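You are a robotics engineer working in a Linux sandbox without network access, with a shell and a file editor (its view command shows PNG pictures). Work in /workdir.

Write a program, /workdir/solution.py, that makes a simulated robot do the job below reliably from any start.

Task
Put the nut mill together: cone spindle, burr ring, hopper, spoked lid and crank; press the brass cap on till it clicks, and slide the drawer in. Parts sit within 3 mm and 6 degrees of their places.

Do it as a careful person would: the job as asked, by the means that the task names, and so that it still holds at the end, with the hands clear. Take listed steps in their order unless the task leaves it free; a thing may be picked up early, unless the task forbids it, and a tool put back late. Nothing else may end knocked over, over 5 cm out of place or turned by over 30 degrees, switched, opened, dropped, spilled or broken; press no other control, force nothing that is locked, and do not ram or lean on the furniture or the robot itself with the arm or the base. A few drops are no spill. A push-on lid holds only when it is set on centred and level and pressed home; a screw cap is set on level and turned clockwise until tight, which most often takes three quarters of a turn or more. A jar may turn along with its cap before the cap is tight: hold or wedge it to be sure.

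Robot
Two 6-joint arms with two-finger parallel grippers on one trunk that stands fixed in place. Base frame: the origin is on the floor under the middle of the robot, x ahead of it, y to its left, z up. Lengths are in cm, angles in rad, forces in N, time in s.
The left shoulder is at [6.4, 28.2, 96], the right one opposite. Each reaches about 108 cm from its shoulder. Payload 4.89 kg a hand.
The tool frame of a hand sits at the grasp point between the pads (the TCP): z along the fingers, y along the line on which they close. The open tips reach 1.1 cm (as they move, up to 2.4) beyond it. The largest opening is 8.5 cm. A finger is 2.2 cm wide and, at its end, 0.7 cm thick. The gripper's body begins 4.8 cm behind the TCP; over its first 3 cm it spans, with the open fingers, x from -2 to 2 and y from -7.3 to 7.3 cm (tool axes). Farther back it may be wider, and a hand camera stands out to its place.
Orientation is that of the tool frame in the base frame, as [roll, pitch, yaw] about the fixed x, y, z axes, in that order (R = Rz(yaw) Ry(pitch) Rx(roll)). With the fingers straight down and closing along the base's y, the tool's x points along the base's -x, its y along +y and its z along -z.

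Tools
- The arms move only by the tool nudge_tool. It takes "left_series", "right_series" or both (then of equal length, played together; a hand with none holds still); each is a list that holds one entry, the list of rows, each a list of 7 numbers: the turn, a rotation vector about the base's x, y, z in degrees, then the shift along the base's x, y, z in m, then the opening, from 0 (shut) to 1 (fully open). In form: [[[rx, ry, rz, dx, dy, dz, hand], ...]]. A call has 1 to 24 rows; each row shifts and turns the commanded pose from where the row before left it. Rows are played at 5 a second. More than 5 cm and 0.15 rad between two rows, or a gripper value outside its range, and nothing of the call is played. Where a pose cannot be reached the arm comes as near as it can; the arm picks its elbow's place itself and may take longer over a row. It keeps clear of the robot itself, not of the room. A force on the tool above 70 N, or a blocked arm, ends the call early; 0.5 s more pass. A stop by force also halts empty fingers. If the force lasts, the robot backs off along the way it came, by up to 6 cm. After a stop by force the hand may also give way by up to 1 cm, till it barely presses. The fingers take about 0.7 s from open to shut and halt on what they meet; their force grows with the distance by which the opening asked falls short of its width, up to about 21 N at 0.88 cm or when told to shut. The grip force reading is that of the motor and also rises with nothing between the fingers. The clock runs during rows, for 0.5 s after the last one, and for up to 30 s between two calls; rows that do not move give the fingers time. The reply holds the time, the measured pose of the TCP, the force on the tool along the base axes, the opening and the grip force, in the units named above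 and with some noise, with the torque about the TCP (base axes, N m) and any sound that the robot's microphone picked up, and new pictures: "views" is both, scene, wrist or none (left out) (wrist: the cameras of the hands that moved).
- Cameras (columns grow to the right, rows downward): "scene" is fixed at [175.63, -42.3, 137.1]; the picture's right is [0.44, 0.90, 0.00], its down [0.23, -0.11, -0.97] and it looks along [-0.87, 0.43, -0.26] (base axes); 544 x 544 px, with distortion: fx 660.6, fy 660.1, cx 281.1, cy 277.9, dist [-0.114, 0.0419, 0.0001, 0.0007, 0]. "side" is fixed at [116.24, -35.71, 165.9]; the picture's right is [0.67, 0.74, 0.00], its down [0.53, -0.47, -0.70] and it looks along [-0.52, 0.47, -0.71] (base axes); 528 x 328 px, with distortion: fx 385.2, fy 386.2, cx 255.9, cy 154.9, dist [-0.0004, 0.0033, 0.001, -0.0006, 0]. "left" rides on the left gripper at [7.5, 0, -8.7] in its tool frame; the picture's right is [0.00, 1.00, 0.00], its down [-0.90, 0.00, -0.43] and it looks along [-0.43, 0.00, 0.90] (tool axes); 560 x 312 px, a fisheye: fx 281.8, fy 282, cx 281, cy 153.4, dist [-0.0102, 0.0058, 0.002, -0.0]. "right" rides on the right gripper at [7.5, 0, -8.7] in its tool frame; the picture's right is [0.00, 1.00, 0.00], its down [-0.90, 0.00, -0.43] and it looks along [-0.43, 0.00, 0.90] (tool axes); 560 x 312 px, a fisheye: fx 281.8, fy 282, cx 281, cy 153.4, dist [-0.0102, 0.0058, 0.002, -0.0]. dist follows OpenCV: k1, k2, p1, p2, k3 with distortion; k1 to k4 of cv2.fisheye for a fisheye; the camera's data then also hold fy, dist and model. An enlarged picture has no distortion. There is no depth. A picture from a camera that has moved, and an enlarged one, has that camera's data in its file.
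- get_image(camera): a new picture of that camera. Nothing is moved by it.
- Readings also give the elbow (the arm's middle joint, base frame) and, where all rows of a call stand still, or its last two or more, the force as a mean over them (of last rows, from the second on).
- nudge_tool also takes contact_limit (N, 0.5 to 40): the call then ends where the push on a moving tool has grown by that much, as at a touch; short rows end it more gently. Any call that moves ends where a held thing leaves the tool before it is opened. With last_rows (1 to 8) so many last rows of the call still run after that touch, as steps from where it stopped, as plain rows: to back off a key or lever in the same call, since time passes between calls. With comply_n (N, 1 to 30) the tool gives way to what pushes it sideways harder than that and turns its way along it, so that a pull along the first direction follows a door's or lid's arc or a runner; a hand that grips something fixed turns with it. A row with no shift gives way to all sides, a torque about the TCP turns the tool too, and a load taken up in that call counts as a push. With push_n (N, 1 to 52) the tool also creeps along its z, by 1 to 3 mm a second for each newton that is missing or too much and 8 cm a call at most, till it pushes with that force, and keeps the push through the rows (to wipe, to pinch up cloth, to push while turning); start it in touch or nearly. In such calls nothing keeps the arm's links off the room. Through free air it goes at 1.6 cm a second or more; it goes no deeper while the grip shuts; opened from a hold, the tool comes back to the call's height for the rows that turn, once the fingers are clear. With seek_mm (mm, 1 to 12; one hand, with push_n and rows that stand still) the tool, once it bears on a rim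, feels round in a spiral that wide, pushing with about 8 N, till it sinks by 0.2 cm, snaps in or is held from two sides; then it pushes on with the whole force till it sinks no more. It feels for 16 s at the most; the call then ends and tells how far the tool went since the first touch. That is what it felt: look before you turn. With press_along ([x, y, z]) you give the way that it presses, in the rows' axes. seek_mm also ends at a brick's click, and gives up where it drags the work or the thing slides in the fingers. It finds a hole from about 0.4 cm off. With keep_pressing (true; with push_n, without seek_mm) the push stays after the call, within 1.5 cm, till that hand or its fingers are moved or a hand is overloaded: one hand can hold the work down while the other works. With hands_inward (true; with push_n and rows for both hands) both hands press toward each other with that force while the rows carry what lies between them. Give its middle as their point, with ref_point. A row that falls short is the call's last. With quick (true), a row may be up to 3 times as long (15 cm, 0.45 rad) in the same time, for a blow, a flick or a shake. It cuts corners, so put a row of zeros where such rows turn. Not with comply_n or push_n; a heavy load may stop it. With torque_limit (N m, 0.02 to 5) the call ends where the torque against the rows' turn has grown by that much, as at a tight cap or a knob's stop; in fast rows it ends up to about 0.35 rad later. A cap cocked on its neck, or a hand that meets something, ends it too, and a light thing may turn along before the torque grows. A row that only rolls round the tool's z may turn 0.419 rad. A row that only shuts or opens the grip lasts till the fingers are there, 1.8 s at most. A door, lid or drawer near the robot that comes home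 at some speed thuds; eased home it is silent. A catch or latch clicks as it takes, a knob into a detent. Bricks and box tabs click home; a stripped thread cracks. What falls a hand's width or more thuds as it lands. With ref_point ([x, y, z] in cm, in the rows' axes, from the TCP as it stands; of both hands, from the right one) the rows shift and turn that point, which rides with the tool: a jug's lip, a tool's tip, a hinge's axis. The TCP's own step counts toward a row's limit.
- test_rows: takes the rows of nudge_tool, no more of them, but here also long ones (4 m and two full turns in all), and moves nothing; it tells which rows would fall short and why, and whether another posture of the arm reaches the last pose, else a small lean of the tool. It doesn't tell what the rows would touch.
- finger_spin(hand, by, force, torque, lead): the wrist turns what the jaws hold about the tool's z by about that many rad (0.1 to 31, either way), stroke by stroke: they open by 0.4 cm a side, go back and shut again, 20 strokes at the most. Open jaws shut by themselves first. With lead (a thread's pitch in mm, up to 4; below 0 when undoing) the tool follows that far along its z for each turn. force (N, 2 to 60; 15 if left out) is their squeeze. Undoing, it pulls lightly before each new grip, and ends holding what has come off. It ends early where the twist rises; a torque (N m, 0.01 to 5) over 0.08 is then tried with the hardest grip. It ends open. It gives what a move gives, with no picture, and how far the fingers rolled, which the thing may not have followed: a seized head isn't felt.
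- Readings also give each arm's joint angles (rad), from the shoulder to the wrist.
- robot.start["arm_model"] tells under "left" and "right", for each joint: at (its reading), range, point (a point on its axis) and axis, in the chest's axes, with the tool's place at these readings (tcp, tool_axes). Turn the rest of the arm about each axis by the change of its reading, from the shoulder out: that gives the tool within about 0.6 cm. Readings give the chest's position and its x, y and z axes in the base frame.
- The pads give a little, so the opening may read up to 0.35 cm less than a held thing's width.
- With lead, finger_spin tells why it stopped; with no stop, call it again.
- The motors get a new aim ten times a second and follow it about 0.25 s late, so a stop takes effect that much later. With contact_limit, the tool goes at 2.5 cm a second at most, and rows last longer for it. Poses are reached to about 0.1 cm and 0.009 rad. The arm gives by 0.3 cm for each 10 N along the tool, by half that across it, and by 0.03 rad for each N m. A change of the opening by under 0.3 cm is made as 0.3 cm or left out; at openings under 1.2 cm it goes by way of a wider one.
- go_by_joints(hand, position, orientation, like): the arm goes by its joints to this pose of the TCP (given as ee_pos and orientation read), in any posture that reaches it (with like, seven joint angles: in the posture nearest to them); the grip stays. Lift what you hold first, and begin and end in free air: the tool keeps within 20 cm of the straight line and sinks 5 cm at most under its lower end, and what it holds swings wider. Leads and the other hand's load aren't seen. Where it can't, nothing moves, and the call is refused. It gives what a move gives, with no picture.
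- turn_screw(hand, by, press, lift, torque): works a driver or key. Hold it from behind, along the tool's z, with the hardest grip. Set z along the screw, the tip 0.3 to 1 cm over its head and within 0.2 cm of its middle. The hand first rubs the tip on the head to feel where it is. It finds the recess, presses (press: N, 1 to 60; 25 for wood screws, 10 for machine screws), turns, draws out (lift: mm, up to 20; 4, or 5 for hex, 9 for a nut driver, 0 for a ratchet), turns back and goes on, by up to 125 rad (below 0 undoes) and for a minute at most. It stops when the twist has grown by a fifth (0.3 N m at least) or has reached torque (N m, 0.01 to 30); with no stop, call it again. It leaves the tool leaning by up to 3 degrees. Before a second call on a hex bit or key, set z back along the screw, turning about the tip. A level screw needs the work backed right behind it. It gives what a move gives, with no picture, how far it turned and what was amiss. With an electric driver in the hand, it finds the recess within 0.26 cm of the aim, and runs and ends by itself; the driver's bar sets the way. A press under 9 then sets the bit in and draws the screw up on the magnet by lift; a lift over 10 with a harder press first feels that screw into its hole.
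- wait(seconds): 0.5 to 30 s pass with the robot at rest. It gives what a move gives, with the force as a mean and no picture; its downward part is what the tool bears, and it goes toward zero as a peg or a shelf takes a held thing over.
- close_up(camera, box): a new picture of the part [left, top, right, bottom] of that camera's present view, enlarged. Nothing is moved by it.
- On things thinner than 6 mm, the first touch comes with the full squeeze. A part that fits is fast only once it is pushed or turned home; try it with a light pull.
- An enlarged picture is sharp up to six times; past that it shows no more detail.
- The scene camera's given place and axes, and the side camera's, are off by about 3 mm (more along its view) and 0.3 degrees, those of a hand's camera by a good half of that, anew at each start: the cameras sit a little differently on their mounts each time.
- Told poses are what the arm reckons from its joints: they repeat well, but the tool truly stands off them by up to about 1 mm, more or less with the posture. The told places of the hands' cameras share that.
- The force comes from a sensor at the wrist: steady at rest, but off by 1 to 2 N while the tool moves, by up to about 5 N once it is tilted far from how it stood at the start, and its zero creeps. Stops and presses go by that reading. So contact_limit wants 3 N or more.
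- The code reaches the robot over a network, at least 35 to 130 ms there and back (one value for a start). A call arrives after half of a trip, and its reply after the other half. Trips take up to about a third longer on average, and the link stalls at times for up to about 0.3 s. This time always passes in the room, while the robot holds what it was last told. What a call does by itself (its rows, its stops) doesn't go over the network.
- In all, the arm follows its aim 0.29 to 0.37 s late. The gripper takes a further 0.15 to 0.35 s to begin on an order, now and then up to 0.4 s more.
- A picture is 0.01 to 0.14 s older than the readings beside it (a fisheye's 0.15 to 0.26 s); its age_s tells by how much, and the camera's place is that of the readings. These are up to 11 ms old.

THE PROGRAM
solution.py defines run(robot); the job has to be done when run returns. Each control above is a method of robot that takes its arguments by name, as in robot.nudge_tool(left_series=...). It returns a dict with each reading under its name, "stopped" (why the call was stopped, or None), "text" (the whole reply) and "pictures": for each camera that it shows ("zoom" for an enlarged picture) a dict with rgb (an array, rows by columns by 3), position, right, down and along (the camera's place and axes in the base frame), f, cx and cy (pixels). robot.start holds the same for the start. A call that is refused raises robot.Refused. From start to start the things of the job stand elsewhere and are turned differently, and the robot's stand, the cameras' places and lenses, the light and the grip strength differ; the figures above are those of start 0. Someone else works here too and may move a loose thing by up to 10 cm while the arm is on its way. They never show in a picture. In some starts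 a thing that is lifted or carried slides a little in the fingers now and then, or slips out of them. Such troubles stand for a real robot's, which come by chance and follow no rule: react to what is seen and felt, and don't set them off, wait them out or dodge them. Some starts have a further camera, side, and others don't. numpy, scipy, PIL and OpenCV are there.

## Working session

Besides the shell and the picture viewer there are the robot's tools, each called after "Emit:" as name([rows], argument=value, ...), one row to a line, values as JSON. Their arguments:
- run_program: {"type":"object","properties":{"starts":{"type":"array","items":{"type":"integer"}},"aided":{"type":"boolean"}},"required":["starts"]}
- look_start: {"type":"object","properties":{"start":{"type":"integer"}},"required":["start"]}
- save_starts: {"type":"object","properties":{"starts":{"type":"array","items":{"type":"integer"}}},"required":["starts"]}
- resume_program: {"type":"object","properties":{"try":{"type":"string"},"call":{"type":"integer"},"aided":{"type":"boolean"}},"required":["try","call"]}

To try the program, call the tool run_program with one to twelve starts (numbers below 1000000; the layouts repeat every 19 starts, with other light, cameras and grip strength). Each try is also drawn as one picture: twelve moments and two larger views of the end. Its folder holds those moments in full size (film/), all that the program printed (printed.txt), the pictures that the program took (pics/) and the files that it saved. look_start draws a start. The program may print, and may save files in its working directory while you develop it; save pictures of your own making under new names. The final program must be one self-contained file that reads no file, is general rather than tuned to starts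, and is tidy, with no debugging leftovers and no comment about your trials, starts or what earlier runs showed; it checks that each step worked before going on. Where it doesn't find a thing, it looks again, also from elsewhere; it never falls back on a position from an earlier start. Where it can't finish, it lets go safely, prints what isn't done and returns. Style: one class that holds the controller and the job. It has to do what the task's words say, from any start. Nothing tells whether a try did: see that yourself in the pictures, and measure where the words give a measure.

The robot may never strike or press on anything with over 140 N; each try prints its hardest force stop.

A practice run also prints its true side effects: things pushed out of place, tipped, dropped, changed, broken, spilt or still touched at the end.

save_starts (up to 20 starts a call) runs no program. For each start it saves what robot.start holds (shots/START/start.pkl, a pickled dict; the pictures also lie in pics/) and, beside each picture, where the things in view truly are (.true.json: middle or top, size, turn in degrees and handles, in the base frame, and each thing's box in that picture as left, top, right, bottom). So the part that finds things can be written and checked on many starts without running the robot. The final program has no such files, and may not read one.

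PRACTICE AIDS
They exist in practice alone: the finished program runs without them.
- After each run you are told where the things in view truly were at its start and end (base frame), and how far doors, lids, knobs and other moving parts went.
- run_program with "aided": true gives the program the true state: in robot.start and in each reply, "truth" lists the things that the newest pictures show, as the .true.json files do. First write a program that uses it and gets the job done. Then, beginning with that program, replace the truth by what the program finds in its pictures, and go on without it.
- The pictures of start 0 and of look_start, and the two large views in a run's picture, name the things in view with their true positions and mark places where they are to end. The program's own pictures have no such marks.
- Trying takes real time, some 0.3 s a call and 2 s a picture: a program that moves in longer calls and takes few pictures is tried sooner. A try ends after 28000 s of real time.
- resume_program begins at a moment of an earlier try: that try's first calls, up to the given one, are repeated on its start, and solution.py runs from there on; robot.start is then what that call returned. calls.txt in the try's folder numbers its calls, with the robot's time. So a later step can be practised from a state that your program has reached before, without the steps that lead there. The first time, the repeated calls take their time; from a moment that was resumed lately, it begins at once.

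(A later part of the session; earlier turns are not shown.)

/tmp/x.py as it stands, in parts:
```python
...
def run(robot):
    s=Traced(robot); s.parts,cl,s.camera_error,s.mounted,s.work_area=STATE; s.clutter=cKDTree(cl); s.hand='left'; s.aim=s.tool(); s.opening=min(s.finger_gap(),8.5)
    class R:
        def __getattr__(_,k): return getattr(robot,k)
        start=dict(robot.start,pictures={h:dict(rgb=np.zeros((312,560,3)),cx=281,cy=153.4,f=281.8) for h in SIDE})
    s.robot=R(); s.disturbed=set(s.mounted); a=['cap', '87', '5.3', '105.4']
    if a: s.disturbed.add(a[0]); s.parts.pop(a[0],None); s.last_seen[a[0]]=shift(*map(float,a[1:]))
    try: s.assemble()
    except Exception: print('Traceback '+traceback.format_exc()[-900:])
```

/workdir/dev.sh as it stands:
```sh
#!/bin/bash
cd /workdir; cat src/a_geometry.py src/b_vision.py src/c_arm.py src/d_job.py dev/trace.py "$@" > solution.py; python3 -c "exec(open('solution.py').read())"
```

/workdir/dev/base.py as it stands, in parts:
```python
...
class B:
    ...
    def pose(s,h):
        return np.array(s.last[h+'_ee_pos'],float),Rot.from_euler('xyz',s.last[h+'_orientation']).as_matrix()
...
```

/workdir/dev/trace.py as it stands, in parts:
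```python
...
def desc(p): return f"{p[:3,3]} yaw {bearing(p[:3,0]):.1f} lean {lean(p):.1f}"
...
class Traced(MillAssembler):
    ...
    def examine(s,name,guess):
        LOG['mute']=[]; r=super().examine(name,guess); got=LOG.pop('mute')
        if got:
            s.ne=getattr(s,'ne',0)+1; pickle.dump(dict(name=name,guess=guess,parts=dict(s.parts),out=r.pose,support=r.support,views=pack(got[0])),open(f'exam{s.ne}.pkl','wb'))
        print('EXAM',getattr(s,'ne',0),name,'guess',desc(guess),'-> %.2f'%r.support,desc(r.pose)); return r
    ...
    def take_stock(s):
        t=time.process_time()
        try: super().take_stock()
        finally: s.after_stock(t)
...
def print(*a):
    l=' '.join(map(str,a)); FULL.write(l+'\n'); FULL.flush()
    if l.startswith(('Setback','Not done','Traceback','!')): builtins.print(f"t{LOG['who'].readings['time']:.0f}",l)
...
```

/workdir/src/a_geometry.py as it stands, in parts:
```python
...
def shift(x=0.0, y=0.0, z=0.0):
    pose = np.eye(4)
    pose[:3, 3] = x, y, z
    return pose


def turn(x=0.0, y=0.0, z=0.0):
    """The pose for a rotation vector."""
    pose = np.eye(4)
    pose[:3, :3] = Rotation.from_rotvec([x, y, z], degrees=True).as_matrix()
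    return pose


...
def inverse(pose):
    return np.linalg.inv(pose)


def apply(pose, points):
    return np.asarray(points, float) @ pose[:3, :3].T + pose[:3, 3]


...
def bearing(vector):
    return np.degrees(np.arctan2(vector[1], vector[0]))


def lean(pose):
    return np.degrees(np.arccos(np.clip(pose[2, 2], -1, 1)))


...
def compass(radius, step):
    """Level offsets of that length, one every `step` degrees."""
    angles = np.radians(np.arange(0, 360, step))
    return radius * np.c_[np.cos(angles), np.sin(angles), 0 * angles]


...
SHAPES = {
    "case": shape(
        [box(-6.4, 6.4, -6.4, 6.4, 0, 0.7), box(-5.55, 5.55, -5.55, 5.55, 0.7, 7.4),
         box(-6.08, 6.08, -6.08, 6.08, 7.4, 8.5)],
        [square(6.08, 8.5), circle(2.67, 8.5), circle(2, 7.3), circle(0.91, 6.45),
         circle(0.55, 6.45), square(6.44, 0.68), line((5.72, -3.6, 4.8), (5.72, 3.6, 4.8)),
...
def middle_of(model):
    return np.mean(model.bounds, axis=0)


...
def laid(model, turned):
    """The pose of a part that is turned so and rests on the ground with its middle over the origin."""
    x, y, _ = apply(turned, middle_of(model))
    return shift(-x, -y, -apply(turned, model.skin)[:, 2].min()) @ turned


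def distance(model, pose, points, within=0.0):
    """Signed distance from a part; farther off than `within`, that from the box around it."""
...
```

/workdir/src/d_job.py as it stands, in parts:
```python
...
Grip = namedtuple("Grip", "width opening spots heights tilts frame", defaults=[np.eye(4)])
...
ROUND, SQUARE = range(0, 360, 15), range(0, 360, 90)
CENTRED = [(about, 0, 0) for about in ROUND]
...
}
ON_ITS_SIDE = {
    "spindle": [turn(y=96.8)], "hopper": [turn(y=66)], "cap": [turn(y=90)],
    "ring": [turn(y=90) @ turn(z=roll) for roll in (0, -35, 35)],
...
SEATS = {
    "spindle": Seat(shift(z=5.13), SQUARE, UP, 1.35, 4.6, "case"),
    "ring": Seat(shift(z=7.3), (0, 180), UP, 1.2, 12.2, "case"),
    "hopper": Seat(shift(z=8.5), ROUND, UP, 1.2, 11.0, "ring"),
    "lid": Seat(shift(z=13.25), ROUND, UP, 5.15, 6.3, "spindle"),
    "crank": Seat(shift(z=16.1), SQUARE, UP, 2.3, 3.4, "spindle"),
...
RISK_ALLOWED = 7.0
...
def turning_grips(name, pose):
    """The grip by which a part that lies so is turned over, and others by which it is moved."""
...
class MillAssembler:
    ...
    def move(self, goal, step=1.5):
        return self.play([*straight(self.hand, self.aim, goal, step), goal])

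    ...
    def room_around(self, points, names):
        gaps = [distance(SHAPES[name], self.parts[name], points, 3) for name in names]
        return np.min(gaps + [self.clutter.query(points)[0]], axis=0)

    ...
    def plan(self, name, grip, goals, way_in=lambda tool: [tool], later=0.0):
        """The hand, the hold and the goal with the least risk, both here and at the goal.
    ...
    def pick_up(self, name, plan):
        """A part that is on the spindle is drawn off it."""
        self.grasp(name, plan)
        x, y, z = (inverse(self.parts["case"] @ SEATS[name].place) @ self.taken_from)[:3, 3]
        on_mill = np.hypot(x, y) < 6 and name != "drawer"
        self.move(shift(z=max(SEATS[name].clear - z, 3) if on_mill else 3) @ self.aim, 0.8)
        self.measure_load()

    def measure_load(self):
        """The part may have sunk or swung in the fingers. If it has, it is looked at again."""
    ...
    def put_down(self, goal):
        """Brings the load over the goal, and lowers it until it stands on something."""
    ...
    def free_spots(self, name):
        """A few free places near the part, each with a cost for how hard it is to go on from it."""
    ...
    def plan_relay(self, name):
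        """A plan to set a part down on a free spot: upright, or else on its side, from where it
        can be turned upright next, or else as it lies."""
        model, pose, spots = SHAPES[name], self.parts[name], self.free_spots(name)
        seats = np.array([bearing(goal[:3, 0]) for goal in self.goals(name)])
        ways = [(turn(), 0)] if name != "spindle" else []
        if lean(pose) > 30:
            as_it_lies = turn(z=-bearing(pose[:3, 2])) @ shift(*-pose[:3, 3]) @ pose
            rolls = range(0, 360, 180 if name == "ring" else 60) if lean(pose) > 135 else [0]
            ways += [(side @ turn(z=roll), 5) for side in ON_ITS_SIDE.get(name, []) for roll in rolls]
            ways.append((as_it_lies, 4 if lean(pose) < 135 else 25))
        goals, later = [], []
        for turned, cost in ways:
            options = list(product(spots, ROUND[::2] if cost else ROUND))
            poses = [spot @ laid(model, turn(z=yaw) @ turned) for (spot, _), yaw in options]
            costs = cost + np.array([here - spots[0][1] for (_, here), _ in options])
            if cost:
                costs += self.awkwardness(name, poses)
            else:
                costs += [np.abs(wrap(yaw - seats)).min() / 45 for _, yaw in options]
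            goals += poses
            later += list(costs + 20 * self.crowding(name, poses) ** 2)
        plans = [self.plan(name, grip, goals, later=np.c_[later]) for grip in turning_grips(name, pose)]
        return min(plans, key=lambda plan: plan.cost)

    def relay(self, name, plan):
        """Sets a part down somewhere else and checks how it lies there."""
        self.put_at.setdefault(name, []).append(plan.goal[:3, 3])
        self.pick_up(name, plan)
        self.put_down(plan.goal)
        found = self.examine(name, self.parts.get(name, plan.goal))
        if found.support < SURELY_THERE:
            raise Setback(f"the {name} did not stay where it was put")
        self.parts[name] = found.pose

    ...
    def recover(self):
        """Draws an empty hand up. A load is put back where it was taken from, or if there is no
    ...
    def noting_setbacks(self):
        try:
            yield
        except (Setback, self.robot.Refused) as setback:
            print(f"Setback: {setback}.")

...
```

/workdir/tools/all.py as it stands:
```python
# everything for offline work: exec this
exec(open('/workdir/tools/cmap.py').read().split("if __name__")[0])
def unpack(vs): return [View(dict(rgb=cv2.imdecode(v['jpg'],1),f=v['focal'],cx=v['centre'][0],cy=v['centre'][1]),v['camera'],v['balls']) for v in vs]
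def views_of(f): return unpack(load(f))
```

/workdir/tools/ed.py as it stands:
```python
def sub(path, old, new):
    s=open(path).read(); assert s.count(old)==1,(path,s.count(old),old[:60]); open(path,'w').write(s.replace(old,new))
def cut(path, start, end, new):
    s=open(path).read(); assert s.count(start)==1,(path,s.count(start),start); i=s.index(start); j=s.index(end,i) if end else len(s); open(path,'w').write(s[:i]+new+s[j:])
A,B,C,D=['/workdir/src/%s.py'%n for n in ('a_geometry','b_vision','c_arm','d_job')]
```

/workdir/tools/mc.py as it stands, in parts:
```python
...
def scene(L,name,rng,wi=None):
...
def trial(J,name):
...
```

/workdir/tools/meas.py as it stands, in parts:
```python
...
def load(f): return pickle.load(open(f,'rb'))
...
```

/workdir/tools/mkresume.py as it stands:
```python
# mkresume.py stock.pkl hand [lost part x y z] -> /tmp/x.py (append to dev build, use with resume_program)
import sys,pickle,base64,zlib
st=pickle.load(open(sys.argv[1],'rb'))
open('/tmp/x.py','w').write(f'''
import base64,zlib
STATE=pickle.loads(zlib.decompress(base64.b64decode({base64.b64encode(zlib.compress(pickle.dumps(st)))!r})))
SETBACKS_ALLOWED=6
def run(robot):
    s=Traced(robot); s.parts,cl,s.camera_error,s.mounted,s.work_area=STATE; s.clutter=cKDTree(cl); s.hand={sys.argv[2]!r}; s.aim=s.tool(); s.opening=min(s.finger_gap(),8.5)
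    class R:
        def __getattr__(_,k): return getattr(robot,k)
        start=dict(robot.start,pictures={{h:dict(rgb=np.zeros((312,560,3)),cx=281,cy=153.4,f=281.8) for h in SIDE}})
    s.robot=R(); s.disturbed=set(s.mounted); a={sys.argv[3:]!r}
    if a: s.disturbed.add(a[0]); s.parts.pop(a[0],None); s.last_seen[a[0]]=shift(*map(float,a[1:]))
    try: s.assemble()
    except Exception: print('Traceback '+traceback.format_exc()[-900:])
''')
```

```bash
cd /workdir && awk '$2>630 && $2<690' runs/037_start7/calls.txt | tr '\n' ';'; echo; grep -E "PLAN (spindle|ring)" runs/037_start13/log.txt | head -3 | cut -c1-80;  awk '$2>150 && $2<260' runs/037_start13/calls.txt | tr '\n' ';'
```

```text
271 632.1 s nudge_tool;272 634.4 s nudge_tool;273 634.5 s close_up;274 635.1 s close_up;275 638.1 s nudge_tool;276 641.1 s nudge_tool;277 641.1 s close_up;278 644.0 s nudge_tool;279 645.6 s nudge_tool;280 647.1 s nudge_tool;281 647.2 s close_up;282 648.4 s nudge_tool;283 650.5 s nudge_tool;284 652.3 s nudge_tool;285 652.4 s close_up;286 655.2 s nudge_tool;287 657.1 s nudge_tool;288 659.5 s nudge_tool;289 662.4 s nudge_tool;290 666.4 s nudge_tool;291 671.0 s nudge_tool;292 671.0 s close_up;293 673.2 s nudge_tool;294 673.2 s close_up;295 675.4 s nudge_tool;296 675.5 s close_up;297 677.4 s nudge_tool;298 677.5 s close_up;299 679.7 s nudge_tool;300 679.8 s close_up;301 681.9 s nudge_tool;302 682.0 s close_up;303 684.0 s nudge_tool;304 684.0 s close_up;305 686.2 s nudge_tool;306 686.2 s close_up;307 688.4 s nudge_tool;308 688.5 s close_up;
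PLAN spindle t125 right head 85->87 tilt 25->25 cost 0.8 goal [63.75  4.88 95.13
PLAN ring t186 right head 147->117 tilt 35->35 cost 2.0 goal [63.76  4.82 97.34]
PLAN ring t591 right head 163->180 tilt -43->0 cost inf goal [61.56 17.54 90.  ]
68 150.1 s nudge_tool;69 151.5 s nudge_tool;70 152.8 s nudge_tool;71 153.0 s close_up;72 154.9 s nudge_tool;73 157.1 s nudge_tool;74 158.9 s nudge_tool;75 159.1 s close_up;76 164.8 s nudge_tool;77 164.9 s close_up;78 166.1 s close_up;79 170.0 s nudge_tool;80 172.0 s nudge_tool;81 173.0 s nudge_tool;82 174.2 s nudge_tool;83 179.1 s nudge_tool;84 181.1 s nudge_tool;85 183.7 s nudge_tool;86 185.9 s nudge_tool;87 186.1 s close_up;88 187.2 s close_up;89 192.8 s nudge_tool;90 195.6 s nudge_tool;91 195.8 s close_up;92 199.8 s nudge_tool;93 201.1 s nudge_tool;94 202.5 s nudge_tool;95 202.7 s close_up;96 204.9 s nudge_tool;97 207.7 s nudge_tool;98 209.5 s nudge_tool;99 209.6 s close_up;100 213.7 s nudge_tool;101 215.7 s nudge_tool;102 218.0 s nudge_tool;103 221.1 s nudge_tool;104 225.5 s nudge_tool;105 230.1 s nudge_tool;106 231.7 s nudge_tool;107 231.8 s close_up;108 234.2 s nudge_tool;109 234.3 s close_up;110 236.6 s nudge_tool;111 236.7 s close_up;112 238.8 s nudge_tool;113 238.9 s close_up;114 241.2 s nudge_tool;115 241.3 s close_up;116 243.7 s nudge_tool;117 243.9 s close_up;118 245.9 s nudge_tool;119 246.1 s close_up;120 248.5 s nudge_tool;121 248.6 s close_up;122 250.8 s nudge_tool;123 251.0 s close_up;124 253.1 s nudge_tool;125 253.2 s close_up;126 255.7 s nudge_tool;127 255.9 s close_up;128 258.3 s nudge_tool;129 258.5 s close_up;
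```

```bash
cd /workdir && grep -E "PLAN cap" runs/037_start7/log.txt | head -1 | cut -c1-60; python3 tools/mkresume.py runs/037_start7/stock3.pkl left cap 72 26 99 && ./dev.sh /tmp/x.py; rm -f log.txt
```

```text
PLAN cap t634 left head -90->267 tilt 25->25 cost 2.8 goal [
```

Emit:
resume_program(try="037_start7", call=290)

```text
start 7: the program ran to its end; ended at 1324 s after 277 calls; force stops 0; side effects: none; picture: runs/038_start7/film.png
truly, at the start (base frame, cm): nut mill case middle [78.9, 14.5, 94.2], turned -93.0 degrees; cone spindle middle [79.6, 31.3, 97.1], turned -127.0 degrees; burr ring middle [65.6, 5.6, 91.2], turned -63.0 degrees; hopper middle [78.6, -1.9, 92.7], turned -156.0 degrees; spoked lid middle [65.4, -15.7, 91.3], turned 100.0 degrees; crank middle [90.5, 18.8, 92.0], turned -88.0 degrees; mill drawer middle [64.5, 19.3, 92.2], turned -9.0 degrees; brass cap middle [76.5, 38.9, 90.9], turned -51.0 degrees; spindle block middle [79.6, 31.3, 90.9], turned -127.0 degrees
truly, at the end (base frame, cm): nut mill case middle [78.9, 14.5, 94.2], turned -93.0 degrees; cone spindle middle [78.9, 14.4, 101.7], turned -93.0 degrees; burr ring middle [78.9, 14.6, 98.5], turned -93.0 degrees; hopper middle [78.9, 14.5, 101.2], turned -161.0 degrees; spoked lid middle [78.9, 14.5, 104.6], turned 98.0 degrees; crank middle [78.7, 10.2, 107.8], turned -93.0 degrees; mill drawer middle [76.4, 14.6, 93.2], turned -93.0 degrees; brass cap middle [78.9, 14.3, 108.3], turned 143.0 degrees
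truly, parts that move: kitchen scale tare button slides from 0 (shut) to 2 (open) mm: -0 at the start, -0 to -0 on the way, -0 at the end
t968 !SLIP cap at [73.47  1.04 96.33] yaw 2.1 lean 0.3 case [78.97 14.39] heard 
t968 Setback: the cap slipped out of the fingers.
```

```bash
cd /workdir && grep -E "EXAM|Setback|SLIP|PLAN|SEAT" runs/038_start7/log.txt | cut -c1-170; grep -B8 SLIP runs/038_start7/log.txt | cut -c1-150; python3 tools/mkresume.py runs/037_start13/stock1.pkl right ring 57 -5 100 && sed -i "s/s.clutter=cKDTree(cl);/s.clutter=cKDTree(cl); s.mounted=['spindle']; s.parts['case']=pickle.loads(CASE)['case']; s.parts['spindle']=pickle.loads(CASE)['spindle'];/" /tmp/x.py && python3 - <<'EOF'
import pickle
p=pickle.load(open('/workdir/runs/037_start13/stock2.pkl','rb'))[0]
open('/tmp/x.py','a').write('CASE=%r\n'%pickle.dumps({k:p[k] for k in ('case','spindle')}))
EOF
./dev.sh /tmp/x.py; rm -f log.txt
```

```text
EXAM 1 cap guess [79.67 24.42 91.63] yaw -180.0 lean 175.8 -> 0.72 [78.95 24.88 90.98] yaw -37.0 lean 85.2
PLAN cap t773 left head 56->30 tilt -12->-12 cost 7.8 goal [67.51 -3.88 91.05] yaw -63.3 lean 85.2
EXAM 2 cap guess [67.55 -3.95 91.  ] yaw -61.8 lean 85.2 -> 0.87 [67.56 -3.91 91.01] yaw -67.5 lean 86.3
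PLAN cap t847 right head 120->210 tilt 56->-30 cost 2.8 goal [76.71  1.59 90.  ] yaw 30.0 lean 0.0
EXAM 3 cap guess [76.7   1.59 89.9 ] yaw 29.9 lean 0.2 -> 0.85 [76.73  1.61 89.89] yaw -0.2 lean 0.2
PLAN cap t927 right head 45->57 tilt 35->35 cost 3.1 goal [ 79.    14.4  107.57] yaw 11.9 lean 0.0
!SLIP cap at [73.47  1.04 96.33] yaw 2.1 lean 0.3 case [78.97 14.39] heard 
Setback: the cap slipped out of the fingers.
EXAM 4 cap guess [71.71 -8.3  91.66] yaw 179.9 lean 172.0 -> 0.80 [71.05 -8.7  90.95] yaw 24.4 lean 86.3
PLAN cap t1080 left head 23->90 tilt -20->65 cost 5.4 goal [66.75  9.94 90.  ] yaw 105.0 lean 0.0
EXAM 5 cap guess [66.73  9.95 90.05] yaw 105.0 lean 0.1 -> 0.90 [66.72  9.98 89.96] yaw 104.3 lean 0.2
PLAN cap t1165 left head 89->57 tilt 35->35 cost 3.2 goal [ 79.    14.39 107.57] yaw 71.8 lean 0.0
SEAT cap [-0.04  0.21 -0.07] 0.9
PLAN drawer t1218 right head 81->-3 tilt 30->30 cost 1.3 goal [73.73 14.82 91.15] yaw 177.0 lean 0.0
PLAN drawer t1287 right head -3->-3 tilt 45->45 cost 0.7 goal [79.65 14.54 90.96] yaw 177.0 lean 0.0
SEAT drawer [ 0.06  0.06 -0.01] 0.0
   fit007 cap sup 0.95 [67.28 -4.01 94.04] yaw -71.3 lean 86.2 d [-0.13 -0.03  0.01] r [-0.22  0.17 -0.54]
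   fit008 cap sup 0.96 [76.61  1.56 93.08] yaw 29.9 lean 0.2 d [-0.02  0.04 -0.01] r [ 0.19  0.13 -0.08]
   t906 [4.0] stop=in row 21 (right hand): touch p [75.71  1.09 92.89] off [-0.03 -0.    6.9 ] F [0.1, 1.1, 0.7] T [-0.05, -0.03, -0.05] op 2.07
EXAM 3 cap guess [76.7   1.59 89.9 ] yaw 29.9 lean 0.2 -> 0.85 [76.73  1.61 89.89] yaw -0.2 lean 0.2
PLAN cap t927 right head 45->57 tilt 35->35 cost 3.1 goal [ 79.    14.4  107.57] yaw 11.9 lean 0.0
   fit009 cap sup 0.99 [76.71  1.7  89.89] yaw -0.2 lean 0.2 d [-0.02  0.09 -0.01] r [-0. -0.  0.]
   fit010 cap sup 0.99 [76.7   1.76 89.91] yaw -0.2 lean 0.2 d [-0.01  0.06  0.03] r [-0. -0.  0.]
   fit011 cap sup 0.99 [76.62  1.78 92.96] yaw -0.3 lean 0.2 d [-0.05  0.04  0.01] r [ 0.06  0.04 -0.06]
!SLIP cap at [73.47  1.04 96.33] yaw 2.1 lean 0.3 case [78.97 14.39] heard 
```

Emit:
resume_program(try="037_start13", call=104)

```text
start 13: the program ran to its end; ended at 1506 s after 496 calls; force stops 0; side effects: none; picture: runs/039_start13/film.png
truly, at the start (base frame, cm): nut mill case middle [63.9, 4.7, 94.2], turned -93.0 degrees; cone spindle middle [72.0, 17.2, 97.1], turned -95.0 degrees; burr ring middle [49.4, -7.3, 91.2], turned 117.0 degrees; hopper middle [61.3, -11.8, 92.7], turned -99.0 degrees; spoked lid middle [64.8, -26.0, 91.3], turned -157.0 degrees; crank middle [56.4, 26.7, 92.0], turned -106.0 degrees; mill drawer middle [50.2, 10.2, 92.2], turned 172.0 degrees; brass cap middle [54.6, 35.9, 90.9], turned -73.0 degrees; spindle block middle [72.0, 17.2, 90.9], turned -95.0 degrees; teaspoon middle [78.5, -22.0, 90.7], turned -82.0 degrees; dried date middle [80.2, -5.6, 91.5], turned -95.0 degrees; kitchen scale tare button middle [88.4, -26.5, 91.9], slid to -0.0 (shut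 0.0, open 0.2); dried date middle [82.3, -5.7, 91.4], turned -88.0 degrees; date dish middle [82.5, -5.5, 91.4], turned -90.0 degrees; drinking glass middle [84.5, 6.0, 95.5], turned -90.0 degrees
truly, at the end (base frame, cm): nut mill case middle [63.9, 4.7, 94.2], turned -93.0 degrees; cone spindle middle [63.8, 4.6, 101.7], turned -96.0 degrees; burr ring middle [63.9, 4.6, 98.5], turned -93.0 degrees; hopper middle [63.9, 4.6, 101.2], turned -97.0 degrees; spoked lid middle [63.8, 4.6, 104.6], turned -154.0 degrees; crank middle [63.3, 0.3, 107.6], turned -96.0 degrees; mill drawer middle [50.1, 10.6, 92.2], turned 172.0 degrees; brass cap middle [67.9, 15.9, 90.9], turned 155.0 degrees
truly, parts that move: kitchen scale tare button slides from 0 (shut) to 2 (open) mm: -0 at the start, -0 to -0 on the way, -0 at the end; hanging ring turns from -80 (shut) to 80 (open) degrees: -0 at the start, -0 to -0 on the way, -0 at the end
t809 !SLIP cap at [60.68 19.52 97.69] yaw 6.1 lean 0.1 case [63.8  4.8] heard 
t809 Setback: the cap slipped out of the fingers.
t926 Setback: no hand can take the cap to its place.
t1060 Setback: no hand can take the cap to its place.
t1193 Setback: no hand can take the cap to its place.
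t1327 Setback: no hand can take the cap to its place.
t1468 Setback: no hand can take the cap to its place.
t1506 Not done: mounting the cap, mounting the drawer, shutting the drawer
```

```bash
cd /workdir && grep -E "EXAM|Setback|SLIP|PLAN|SEAT|Trace" runs/039_start13/log.txt | cut -c1-170
```

```text
EXAM 1 ring guess [57.24  4.1  92.39] yaw 83.8 lean 87.8 -> 0.52 [56.09  4.39 93.9 ] yaw 160.6 lean 65.6
EXAM 2 ring guess [63.85  4.68 97.27] yaw 176.8 lean 1.8 -> 0.00 [63.83  4.71 90.  ] yaw 0.0 lean 0.0
EXAM 3 ring guess [ 63.42 -26.02  94.65] yaw -12.8 lean 175.8 -> 0.33 [ 65.08 -24.6   95.81] yaw -67.2 lean 116.7
EXAM 4 ring guess [50.68  1.75 92.25] yaw -132.9 lean 175.0 -> 0.82 [51.4   2.45 91.81] yaw -77.5 lean 49.0
PLAN ring t451 left head 101->195 tilt 14->-30 cost 1.1 goal [50.78 -6.25 90.  ] yaw 0.0 lean 0.0
EXAM 5 ring guess [50.79 -6.23 89.91] yaw 0.3 lean 0.2 -> 0.84 [50.71 -6.31 89.89] yaw 0.3 lean 0.6
PLAN ring t536 right head 135->132 tilt 35->35 cost 2.0 goal [63.81  4.68 97.34] yaw -3.0 lean 0.0
SEAT ring [-0.    0.05 -0.05] 0.1
PLAN hopper t611 right head 135->132 tilt 25->25 cost 2.5 goal [63.76  4.64 98.52] yaw -3.0 lean 0.0
SEAT hopper [ 0.03  0.11 -0.08] 0.2
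PLAN lid t664 right head -22->-18 tilt 25->25 cost 1.2 goal [ 63.76   4.67 103.28] yaw 116.9 lean 0.0
SEAT lid [ 0.06 -0.    0.05] 0.1
PLAN crank t726 right head 74->88 tilt 25->25 cost 2.5 goal [ 63.93   4.78 106.12] yaw -92.4 lean 0.0
SEAT crank [ 0.07  0.23 -0.12] 2.8
PLAN cap t782 left head 240->249 tilt 25->25 cost 2.5 goal [ 63.81   4.78 107.52] yaw 9.2 lean 0.0
!SLIP cap at [60.68 19.52 97.69] yaw 6.1 lean 0.1 case [63.8  4.8] heard 
Setback: the cap slipped out of the fingers.
EXAM 6 cap guess [67.91 15.83 91.79] yaw 179.5 lean 176.0 -> 0.91 [67.88 15.8  91.82] yaw 179.1 lean 179.5
PLAN cap t926 left head 179->180 tilt 0->0 cost inf goal [61.55 17.5  90.  ] yaw 0.0 lean 0.0
Setback: no hand can take the cap to its place.
EXAM 7 cap guess [67.92 15.81 91.71] yaw 178.7 lean 176.7 -> 0.92 [67.9  15.81 91.76] yaw 176.9 lean 179.5
PLAN cap t1060 left head 177->180 tilt 0->0 cost inf goal [52.83 23.73 90.  ] yaw 0.0 lean 0.0
Setback: no hand can take the cap to its place.
EXAM 8 cap guess [67.95 15.83 91.59] yaw 176.8 lean 177.7 -> 0.92 [67.92 15.81 91.81] yaw 179.8 lean 179.8
PLAN cap t1193 left head 180->180 tilt 0->0 cost inf goal [61.58 -8.12 90.  ] yaw 0.0 lean 0.0
Setback: no hand can take the cap to its place.
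EXAM 9 cap guess [67.9  15.83 91.76] yaw 179.7 lean 176.8 -> 0.92 [67.84 15.82 91.82] yaw 179.6 lean 179.8
PLAN cap t1327 left head 180->180 tilt 0->0 cost inf goal [50.8  -6.22 90.  ] yaw 0.0 lean 0.0
Setback: no hand can take the cap to its place.
EXAM 10 cap guess [67.91 15.81 91.76] yaw 179.6 lean 176.6 -> 0.92 [67.89 15.8  91.75] yaw -179.9 lean 179.4
PLAN cap t1468 left head 180->180 tilt 0->0 cost inf goal [ 60. -17.  90.] yaw 0.0 lean 0.0
Setback: no hand can take the cap to its place.
```

```bash
cd /workdir && cat > tools/mc2.py <<'EOF'
# mc2.py seeds name: the part rolls from a point on its way till it touches something
exec(open('/workdir/tools/mc.py').read().split("if __name__=='__main__' and len(sys.argv)>2")[0])
def rolled(k,name):
    rng=np.random.default_rng(k); L=int(rng.integers(19)); m=SHAPES[name]
    J=scene(L,name,rng,int(rng.choice([0,1,2,2]))); T0=J.parts[name]; O=set(J.parts)-{name}
    while True:
        d=compass(0.1,5)[rng.integers(72)]; T=T0
        for i in range(140):
            T=shift(*d)@T
            if J.room_around(apply(T,m.skin),O).min()<0.1 or J.clutter.query(apply(T,m.skin))[0].min()<0.4: J.parts[name]=shift(*-d)@T; return J,L
        if rng.random()<0.1: T0=scene(L,name,rng,int(rng.choice([0,1,2,2]))).parts[name]
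def near(J,name):
    sk=apply(J.parts[name],SHAPES[name].skin); g={n:distance(SHAPES[n],J.parts[n],sk,6).min() for n in J.parts if n!=name}; g['clutter']=J.clutter.query(sk)[0].min()
    return ' '.join('%s %.1f'%(n,g[n]) for n in sorted(g,key=g.get) if g[n]<5)
if __name__=='__main__' and len(sys.argv)>2 and 'mc2' in sys.argv[0]:
    name=sys.argv[2]
    for k in eval(sys.argv[1]):
        J,L=rolled(k,name); T=J.parts[name]; t=time.time(); nr=near(J,name)
        c,log=trial(J,name)
        print('BAD' if np.isinf(c) else 'hi ' if c>14 else 'ok ',k,L,name,'lean %.0f'%lean(T),nr,'|',' | '.join(log[:1]),'n',len(log),'max %.0f'%c,'%.0fs'%(time.time()-t),flush=True)
EOF
export OMP_NUM_THREADS=1 OPENBLAS_NUM_THREADS=1; (timeout 560 python3 -u tools/mc2.py "range(0,40,2)" cap > /tmp/o1.txt 2>&1 &); timeout 560 python3 -u tools/mc2.py "range(1,40,2)" cap > /tmp/o2.txt 2>&1; sleep 3; cat /tmp/o1.txt /tmp/o2.txt | sort | cut -c1-150; git -C /workdir status >/dev/null 2>&1; grep -n "def shove" -A32 src_c7/d_job.py | head -70
```

```text
BAD 0 16 cap lean 90 case 0.1 | relay r tilt -90->0 c inf ->lean 0 n 2 max inf 5s
BAD 1 8 cap lean 90 case 0.1 drawer 4.4 | relay r tilt -90->0 c inf ->lean 0 n 2 max inf 7s
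BAD 10 14 cap lean 90 block 0.1 | relay r tilt -90->0 c inf ->lean 0 n 2 max inf 8s
BAD 11 2 cap lean 0 case 0.2 | mount r tilt 0->0 c inf ->lean 0 n 1 max inf 7s
BAD 14 2 cap lean 90 block 0.1 case 0.8 | relay r tilt -90->0 c inf ->lean 0 n 2 max inf 7s
BAD 37 3 cap lean 90 case 0.1 | relay r tilt -90->0 c inf ->lean 0 n 2 max inf 9s
BAD 39 18 cap lean 90 case 0.1 | relay r tilt -90->0 c inf ->lean 0 n 2 max inf 10s
hi  19 11 cap lean 180 drawer 0.1 | relay l tilt 55->-35 c 14.1 ->lean 90 n 3 max 14 27s
hi  27 0 cap lean 90 clutter 0.5 case 4.0 | relay l tilt 12->12 c 21.5 ->lean 90 n 3 max 21 16s
hi  33 16 cap lean 180 block 0.1 case 3.0 | relay l tilt -30->-30 c 46.3 ->lean 180 n 4 max 46 26s
hi  35 1 cap lean 180 block 0.2 | relay r tilt 55->-35 c 16.2 ->lean 90 n 3 max 16 20s
hi  8 13 cap lean 180 block 0.1 | relay r tilt 55->55 c 35.2 ->lean 180 n 4 max 35 60s
ok  12 11 cap lean 180 case 0.1 drawer 3.9 | relay drawer r tilt -0->0 c 1.1 ->lean 0 n 4 max 11 62s
ok  13 17 cap lean 90 drawer 0.1 case 4.7 | relay drawer l tilt 30->30 c 1.1 ->lean 0 n 3 max 4 27s
ok  15 17 cap lean 90 block 0.1 | relay l tilt -34->55 c 5.5 ->lean 0 n 2 max 5 11s
ok  16 10 cap lean 90 drawer 0.2 | relay drawer r tilt 30->30 c 0.9 ->lean 0 n 3 max 3 35s
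ok  17 14 cap lean 90 drawer 0.1 | relay drawer l tilt 30->30 c 1.2 ->lean 0 n 3 max 3 35s
ok  18 16 cap lean 180 case 0.2 | relay l tilt 55->-35 c 12.4 ->lean 90 n 3 max 12 16s
ok  2 15 cap lean 180 drawer 0.2 | relay drawer l tilt 30->30 c 1.0 ->lean 0 n 4 max 10 91s
ok  20 16 cap lean 0 case 0.2 | relay r tilt 55->55 c 3.3 ->lean 0 n 2 max 3 6s
ok  21 5 cap lean 90 drawer 0.2 | relay drawer l tilt 0->0 c 1.0 ->lean 0 n 3 max 6 33s
ok  22 14 cap lean 180 case 0.1 | relay l tilt 55->-35 c 13.7 ->lean 90 n 3 max 14 26s
ok  23 0 cap lean 90 case 0.1 | relay r tilt -34->55 c 3.6 ->lean 0 n 2 max 4 8s
ok  24 7 cap lean 180 drawer 0.1 | relay l tilt 55->-35 c 13.3 ->lean 90 n 3 max 13 23s
ok  25 9 cap lean 0 drawer 0.2 | mount r tilt 45->45 c 7.2 ->lean 0 n 1 max 7 11s
ok  29 17 cap lean 0 drawer 0.1 | mount l tilt 45->45 c 3.7 ->lean 0 n 1 max 4 1s
ok  3 15 cap lean 0 block 0.1 | mount l tilt 25->25 c 5.5 ->lean 0 n 1 max 5 1s
ok  31 10 cap lean 90 drawer 0.2 | relay l tilt 0->0 c 10.0 ->lean 90 n 3 max 10 24s
ok  4 13 cap lean 90 drawer 0.1 case 2.6 | relay l tilt 45->45 c 11.8 ->lean 90 n 3 max 12 26s
ok  5 12 cap lean 90 case 0.1 drawer 2.9 | relay drawer l tilt -0->0 c 1.0 ->lean 0 n 4 max 12 42s
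ok  6 8 cap lean 90 block 0.2 drawer 4.9 | relay l tilt 25->25 c 13.9 ->lean 90 n 3 max 14 18s
ok  7 17 cap lean 0 drawer 0.1 case 2.2 | relay drawer l tilt 30->30 c 1.3 ->lean 0 n 2 max 3 17s
ok  9 8 cap lean 90 drawer 0.2 | relay drawer l tilt 30->30 c 1.8 ->lean 0 n 3 max 4 34s
736:    def shove(self, name, plan):
737-        self.reach(name, plan)
738-        self.disturbed.add(name)
739-        start = self.aim
740-        self.feel(plan.goal @ plan.hold, 0.2, 6)
741-        self.move(shift(*unit((start - self.aim)[:3, 3])) @ self.aim, 0.5)
742-        self.withdraw()
743-        self.take_stock()
744-
745-    # ------------------------------------------------------------ the steps
746-
747-    def next_part(self):
748-        return next((name for name in SEATS if name not in self.mounted), None)
749-
750-    @contextmanager
751-    def supposing(self, changed):
752-        """Lets the parts stand as `changed` says for a while, to plan ahead."""
753-        real, self.parts = self.parts, {**self.parts, **changed}
754-        try:
755-            yield
756-        finally:
757-            self.parts = real
758-
759-    def foresee(self, changed, steps):
760-        """The highest risk of the steps if the parts stood as `changed` says. A step that is too
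761-        risky is moved to the front of the list, to be tried first next time."""
762-        case, cost = changed.get("case", self.parts["case"]), 0.0
763-        for name in steps:
764-            earlier = list(SEATS)[len(self.mounted):list(SEATS).index(name)]
765-            with self.supposing({**{part: case @ SEATS[part].place for part in earlier}, **changed}):
766-                if "crank" in earlier and "crank" not in changed:
767-                    del self.parts["crank"]
768-                cost = max(cost, self.plan_mount(name).cost)
```

```bash
cd /workdir && cat > /tmp/e.py <<'EOF'
exec(open('/workdir/tools/ed.py').read())
sub(D,'''ON_ITS_SIDE = {
''','''# The cap is small enough to turn into line with the pads, from whichever side they take it.
FROM_ANY_SIDE = Grip(2.2, 3.2, CENTRED, [-0.65], {tilt: 6 for tilt in (-45, -20, 0, 20, 35, 50, 65)})
ON_ITS_SIDE = {
''')
sub(D,'''        plans = [self.plan(name, grip, goals, later=np.c_[later]) for grip in turning_grips(name, pose)]
        return min(plans, key=lambda plan: plan.cost)
''','''        plans = [self.plan(name, grip, goals, later=np.c_[later]) for grip in turning_grips(name, pose)]
        if name == "cap" and min(plan.cost for plan in plans) > 2 * RISK_ALLOWED:
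            middle = shift(*middle_of(model)) @ inverse(shift(*-pose[:3, 3]) @ pose)
            goals = [spot @ turn(z=yaw) @ laid(model, pose) for spot, _ in spots for yaw in ROUND[::3]]
            plans += [self.plan(name, FROM_ANY_SIDE._replace(frame=middle @ turn(*by)), goals)
                      for by in [(0, 0, 0), *compass(20, 45)]]
        return min(plans, key=lambda plan: plan.cost)
''')
sub(D,'''        self.move(shift(z=max(SEATS[name].clear - z, 3) if on_mill else 3) @ self.aim, 0.8)
        self.measure_load()
''','''        self.move(shift(z=max(SEATS[name].clear - z, 3) if on_mill else 3) @ self.aim, 0.8)
''')
sub(D,'''        self.pick_up(name, plan)
        goal = self.line_up''','''        self.pick_up(name, plan)
        self.measure_load()
        goal = self.line_up''')
sub(D,'''        self.pick_up(name, plan)
        self.put_down(plan.goal)
''','''        self.pick_up(name, plan)
        with self.noting_setbacks():
            self.measure_load()
        self.put_down(plan.goal)
''')
EOF
python3 /tmp/e.py
cat > /tmp/q.py <<'EOF'
exec(open('/workdir/tools/mc.py').read().split("if __name__=='__main__' and len(sys.argv)>2")[0])
def fromstock(f,L):
    J=job(L); p,c,e,J.mounted,J.work_area=load(f); J.parts=p; J.clutter=cKDTree(c); return J
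J=fromstock('runs/039_start13/stock3.pkl',13); print(desc(J.parts['cap'])); print(trial(J,'cap'))
EOF
export OMP_NUM_THREADS=1 OPENBLAS_NUM_THREADS=1; (timeout 560 python3 -u tools/mc2.py "0,1,10,11,14,37,39" cap > /tmp/o1.txt 2>&1 &); timeout 200 python3 -u /tmp/q.py;  timeout 360 python3 -u tools/mc2.py "19,27,33,35,8" cap > /tmp/o2.txt 2>&1; sleep 30; cat /tmp/o1.txt /tmp/o2.txt | sort | cut -c1-150
```

```text
[67.9  15.81 91.76] yaw 176.9 lean 179.5
(np.float64(14.883071530847376), ['relay l tilt 5->5 c 14.9 ->lean 179', 'relay l tilt 55->-35 c 9.6 ->lean 90', 'relay l tilt 60->-30 c 3.0 ->lean 0', 'mount l tilt 25->25 c 2.5 ->lean 0'])
BAD 39 18 cap lean 90 case 0.1 | relay r tilt -90->0 c inf ->lean 0 n 2 max inf 15s
hi  11 2 cap lean 0 case 0.2 | relay l tilt -5->-5 c 29.8 ->lean 0 n 2 max 30 11s
hi  27 0 cap lean 90 clutter 0.5 case 4.0 | relay l tilt 17->17 c 15.8 ->lean 90 n 4 max 16 29s
ok  0 16 cap lean 90 case 0.1 | relay r tilt 46->46 c 9.5 ->lean 90 n 4 max 9 23s
ok  1 8 cap lean 90 case 0.1 drawer 4.4 | relay l tilt 32->32 c 9.9 ->lean 90 n 3 max 10 23s
ok  10 14 cap lean 90 block 0.1 | relay l tilt 51->51 c 9.7 ->lean 90 n 4 max 10 34s
ok  14 2 cap lean 90 block 0.1 case 0.8 | relay l tilt -19->-19 c 9.8 ->lean 90 n 3 max 10 22s
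ok  19 11 cap lean 180 drawer 0.1 | relay l tilt -1->-1 c 12.9 ->lean 180 n 4 max 13 58s
ok  33 16 cap lean 180 block 0.1 case 3.0 | relay l tilt -2->-2 c 11.4 ->lean 180 n 4 max 11 34s
ok  35 1 cap lean 180 block 0.2 | relay l tilt 51->51 c 9.9 ->lean 180 n 4 max 10 43s
ok  37 3 cap lean 90 case 0.1 | relay l tilt 50->50 c 11.5 ->lean 90 n 3 max 11 22s
ok  8 13 cap lean 180 block 0.1 | relay l tilt -52->-52 c 11.2 ->lean 180 n 4 max 11 61s
```

```bash
cd /workdir && awk '$2>800 && $2<825' runs/039_start13/calls.txt | tr '\n' ';'; python3 tools/mkresume.py runs/039_start13/stock2.pkl left cap 61 19.5 97 && ./dev.sh /tmp/x.py; rm -f log.txt; python3 - <<'EOF'
import pickle
print(pickle.load(open('/workdir/runs/039_start13/stock2.pkl','rb'))[3])
EOF
```

```text
315 800.3 s nudge_tool;316 800.5 s close_up;317 801.7 s nudge_tool;318 803.9 s nudge_tool;319 805.6 s nudge_tool;320 805.8 s close_up;321 808.7 s nudge_tool;322 811.7 s nudge_tool;323 815.5 s nudge_tool;324 820.1 s nudge_tool;325 822.5 s nudge_tool;326 822.6 s close_up;327 824.8 s nudge_tool;['spindle', 'ring', 'hopper', 'lid', 'crank']
```

Emit:
resume_program(try="039_start13", call=322)

```text
start 13: the program ran to its end; ended at 1166 s after 157 calls; force stops 0; side effects: none; picture: runs/040_start13/film.png
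truly, at the start (base frame, cm): nut mill case middle [63.9, 4.7, 94.2], turned -93.0 degrees; cone spindle middle [72.0, 17.2, 97.1], turned -95.0 degrees; burr ring middle [49.4, -7.3, 91.2], turned 117.0 degrees; hopper middle [61.3, -11.8, 92.7], turned -99.0 degrees; spoked lid middle [64.8, -26.0, 91.3], turned -157.0 degrees; crank middle [56.4, 26.7, 92.0], turned -106.0 degrees; mill drawer middle [50.2, 10.2, 92.2], turned 172.0 degrees; brass cap middle [54.6, 35.9, 90.9], turned -73.0 degrees; spindle block middle [72.0, 17.2, 90.9], turned -95.0 degrees; teaspoon middle [78.5, -22.0, 90.7], turned -82.0 degrees; dried date middle [80.2, -5.6, 91.5], turned -95.0 degrees; kitchen scale tare button middle [88.4, -26.5, 91.9], slid to -0.0 (shut 0.0, open 0.2); dried date middle [82.3, -5.7, 91.4], turned -88.0 degrees; date dish middle [82.5, -5.5, 91.4], turned -90.0 degrees; drinking glass middle [84.5, 6.0, 95.5], turned -90.0 degrees
truly, at the end (base frame, cm): nut mill case middle [63.9, 4.7, 94.2], turned -93.0 degrees; cone spindle middle [63.9, 4.7, 101.7], turned -95.0 degrees; burr ring middle [63.9, 4.7, 98.5], turned -92.0 degrees; hopper middle [63.9, 4.7, 101.2], turned -78.0 degrees; spoked lid middle [63.9, 4.8, 104.6], turned -153.0 degrees; crank middle [56.5, 26.8, 92.0], turned -106.0 degrees; mill drawer middle [61.3, 4.7, 93.2], turned -93.0 degrees; brass cap middle [63.9, 4.7, 108.3], turned -29.0 degrees
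truly, parts that move: kitchen scale tare button slides from 0 (shut) to 2 (open) mm: -0 at the start, -0 to -0 on the way, -0 at the end; hanging ring turns from -80 (shut) to 80 (open) degrees: -0 at the start, -0 to -0 on the way, -0 at the end
```

```bash
cd /workdir && grep -E "EXAM|Setback|SLIP|PLAN|SEAT|Trace|cap sup" runs/040_start13/log.txt | cut -c1-140
```

```text
EXAM 1 cap guess [63.68 30.91 89.99] yaw 0.1 lean 2.1 -> 0.71 [64.49 31.06 91.01] yaw -163.3 lean 89.8
PLAN cap t918 left head 197->195 tilt -33->55 cost 3.5 goal [61.56 17.48 90.  ] yaw -150.0 lean 0.0
   fit001 cap sup 0.97 [64.43 31.2  90.98] yaw -163.3 lean 89.8 d [-0.06  0.14 -0.03] r [ 0.   -0.   -0.01]
   fit002 cap sup 0.94 [64.43 31.18 90.95] yaw -163.5 lean 89.8 d [ 0.   -0.03 -0.03] r [ 0.   -0.   -0.13]
   fit003 cap sup 0.91 [64.4  31.36 94.05] yaw 68.9 lean 90.4 d [0.   0.16 0.05] r [ 0.82 -0.6  -1.5 ]
   fit004 cap sup 0.91 [64.41 31.37 94.05] yaw 79.7 lean 90.5 d [0.02 0.17 0.74] r [ 1.21 -0.52 -1.41]
   fit005 cap sup 0.28 [64.36 31.19 92.52] yaw -167.6 lean 87.5 d [-0.03 -0.01  0.02] r [-0.41  2.11  0.04]
   fit006 cap sup 0.92 [64.41 31.37 94.04] yaw 93.5 lean 90.2 d [0.19 0.15 0.59] r [ 3.54 -9.54 -3.95]
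   fit007 cap sup 0.91 [64.41 31.36 94.05] yaw 57.3 lean 90.7 d [-0.11  0.21  0.07] r [-1.67  8.42  1.14]
   fit008 cap sup 0.92 [64.42 31.4  94.02] yaw 130.4 lean 89.7 d [0.41 0.18 0.8 ] r [  5.97 -18.4   -5.96]
   fit009 cap sup 0.91 [64.41 31.36 94.06] yaw 45.0 lean 91.0 d [-0.19  0.27 -0.22] r [-4.28 17.41  3.71]
   fit010 cap sup 0.76 [64.13 31.44 93.63] yaw -162.8 lean 73.1 d [0.37 0.24 0.59] r [  3.9  -11.72  -3.52]
   fit011 cap sup 0.71 [64.48 31.38 94.29] yaw 13.4 lean 116.8 d [-0.14  0.37 -0.29] r [-0.3   1.64  0.91]
   fit012 cap sup 0.96 [61.53 17.51 92.96] yaw -149.6 lean 0.4 d [-0.04  0.03 -0.02] r [0.56 0.34 0.18]
EXAM 2 cap guess [61.5  17.46 90.  ] yaw -149.6 lean 0.5 -> 0.87 [61.48 17.45 89.9 ] yaw -149.8 lean 0.3
PLAN cap t998 right head -30->-36 tilt 25->25 cost 2.7 goal [ 63.82   4.66 107.52] yaw -155.9 lean 0.0
   fit013 cap sup 0.99 [61.66 17.48 89.91] yaw -149.8 lean 0.3 d [0.18 0.03 0.01] r [-0.    0.    0.01]
   fit014 cap sup 1.00 [61.66 17.45 89.94] yaw -149.8 lean 0.3 d [-0.01 -0.03  0.02] r [-0. -0. -0.]
   fit015 cap sup 0.99 [61.68 17.53 93.01] yaw -149.6 lean 0.4 d [0.03 0.08 0.06] r [-0.54  0.46  0.22]
   fit016 cap sup 0.99 [ 62.18   5.8  109.48] yaw -155.6 lean 0.4 d [ 0.01 -0.   -0.01] r [-0.1   0.13  0.06]
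   fit019 cap sup 1.00 [ 64.01   4.79 107.38] yaw -157.2 lean 0.1 d [-0.    0.    0.02] r [0.12 0.34 0.05]
   fit022 cap sup 0.97 [ 63.99   4.78 107.43] yaw -157.2 lean 0.9 d [-0.05 -0.12  0.04] r [-0.47 -0.76  0.01]
SEAT cap [ 0.03  0.04 -0.09] 0.9
PLAN drawer t1062 right head 262->-3 tilt 30->30 cost 1.3 goal [58.83  5.08 91.14] yaw 177.0 lean 0.0
PLAN drawer t1116 left head -3->-3 tilt 45->45 cost 0.7 goal [64.63  4.76 90.98] yaw 176.9 lean 0.0
SEAT drawer [ 0.04  0.09 -0.01] 0.0
```

```bash
cd /workdir; tail -12 dev/trace.py; cat > dev/rough.py <<'EOF'
import random
def run(robot):
    s=Traced(robot); s.take_stock(); rng=random.Random(int(abs(robot.start['left_ee_pos'][0]*1000))); m=SHAPES['cap']
    s.free_spots_all=s.free_spots('cap')
    for k in range(5):
        try:
            pose=s.parts['cap']; spots=s.free_spots_all[:3]
            if lean(pose)<30 and k>0:
                goals=[spot@laid(m,turn(z=yaw)@turn(y=90)@turn(z=r)) for spot,_ in spots for yaw in ROUND[::2] for r in range(0,360,60)]
                s.relay('cap',s.plan('cap',turning_grips('cap',pose)[0],goals)); pose=s.parts['cap']
            middle=shift(*middle_of(m))@inverse(shift(*-pose[:3,3])@pose)
            goals=[spot@turn(z=yaw)@laid(m,pose) for spot,_ in spots for yaw in ROUND[::3]]
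            off=rng.choice((30,45,60)); ab=bearing(pose[:3,2])+off; tilt=rng.choice((0,20,50)); roll=rng.choice((0,20)) if k else 20
            plans=[s.plan('cap',FROM_ANY_SIDE._replace(frame=middle@turn(z=ab+q)@turn(x=roll),spots=[(0,0,0)],tilts={tilt:0}),goals) for q in (0,90,180,270)]
            p=min(plans,key=lambda p:p.cost)
            print('ROUGH lean %.0f off %d tilt %d roll %d cost %.1f'%(lean(pose),off,tilt,roll,p.cost)); s.relay('cap',p); print('ROUGH done off by',(s.parts['cap']-p.goal)[:2,3])
        except Setback as e:
            print('Setback',e); s.recover(); f=s.examine('cap',s.parts.get('cap',pose)); s.parts['cap']=f.pose
            if f.support<0.6: return
EOF
./dev.sh dev/rough.py; rm -f log.txt
```

```text
        for n,p in s.parts.items(): print('  ',n,desc(p))
        pickle.dump((s.parts,s.clutter.data,s.camera_error,s.mounted,s.work_area),open(f'stock{s.ns}.pkl','wb'))
SETBACKS_ALLOWED=4
import builtins
FULL=open('log.txt','w'); BRIEF=[]
def print(*a):
    l=' '.join(map(str,a)); FULL.write(l+'\n'); FULL.flush()
    if l.startswith(('Setback','Not done','Traceback','!')): builtins.print(f"t{LOG['who'].readings['time']:.0f}",l)
def run(robot):
    try: Traced(robot).assemble()
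    except Exception: print('Traceback '+traceback.format_exc()[-900:])
    import resource; print('MEM',resource.getrusage(resource.RUSAGE_SELF).ru_maxrss//1024,'cpu',round(time.process_time()))
```

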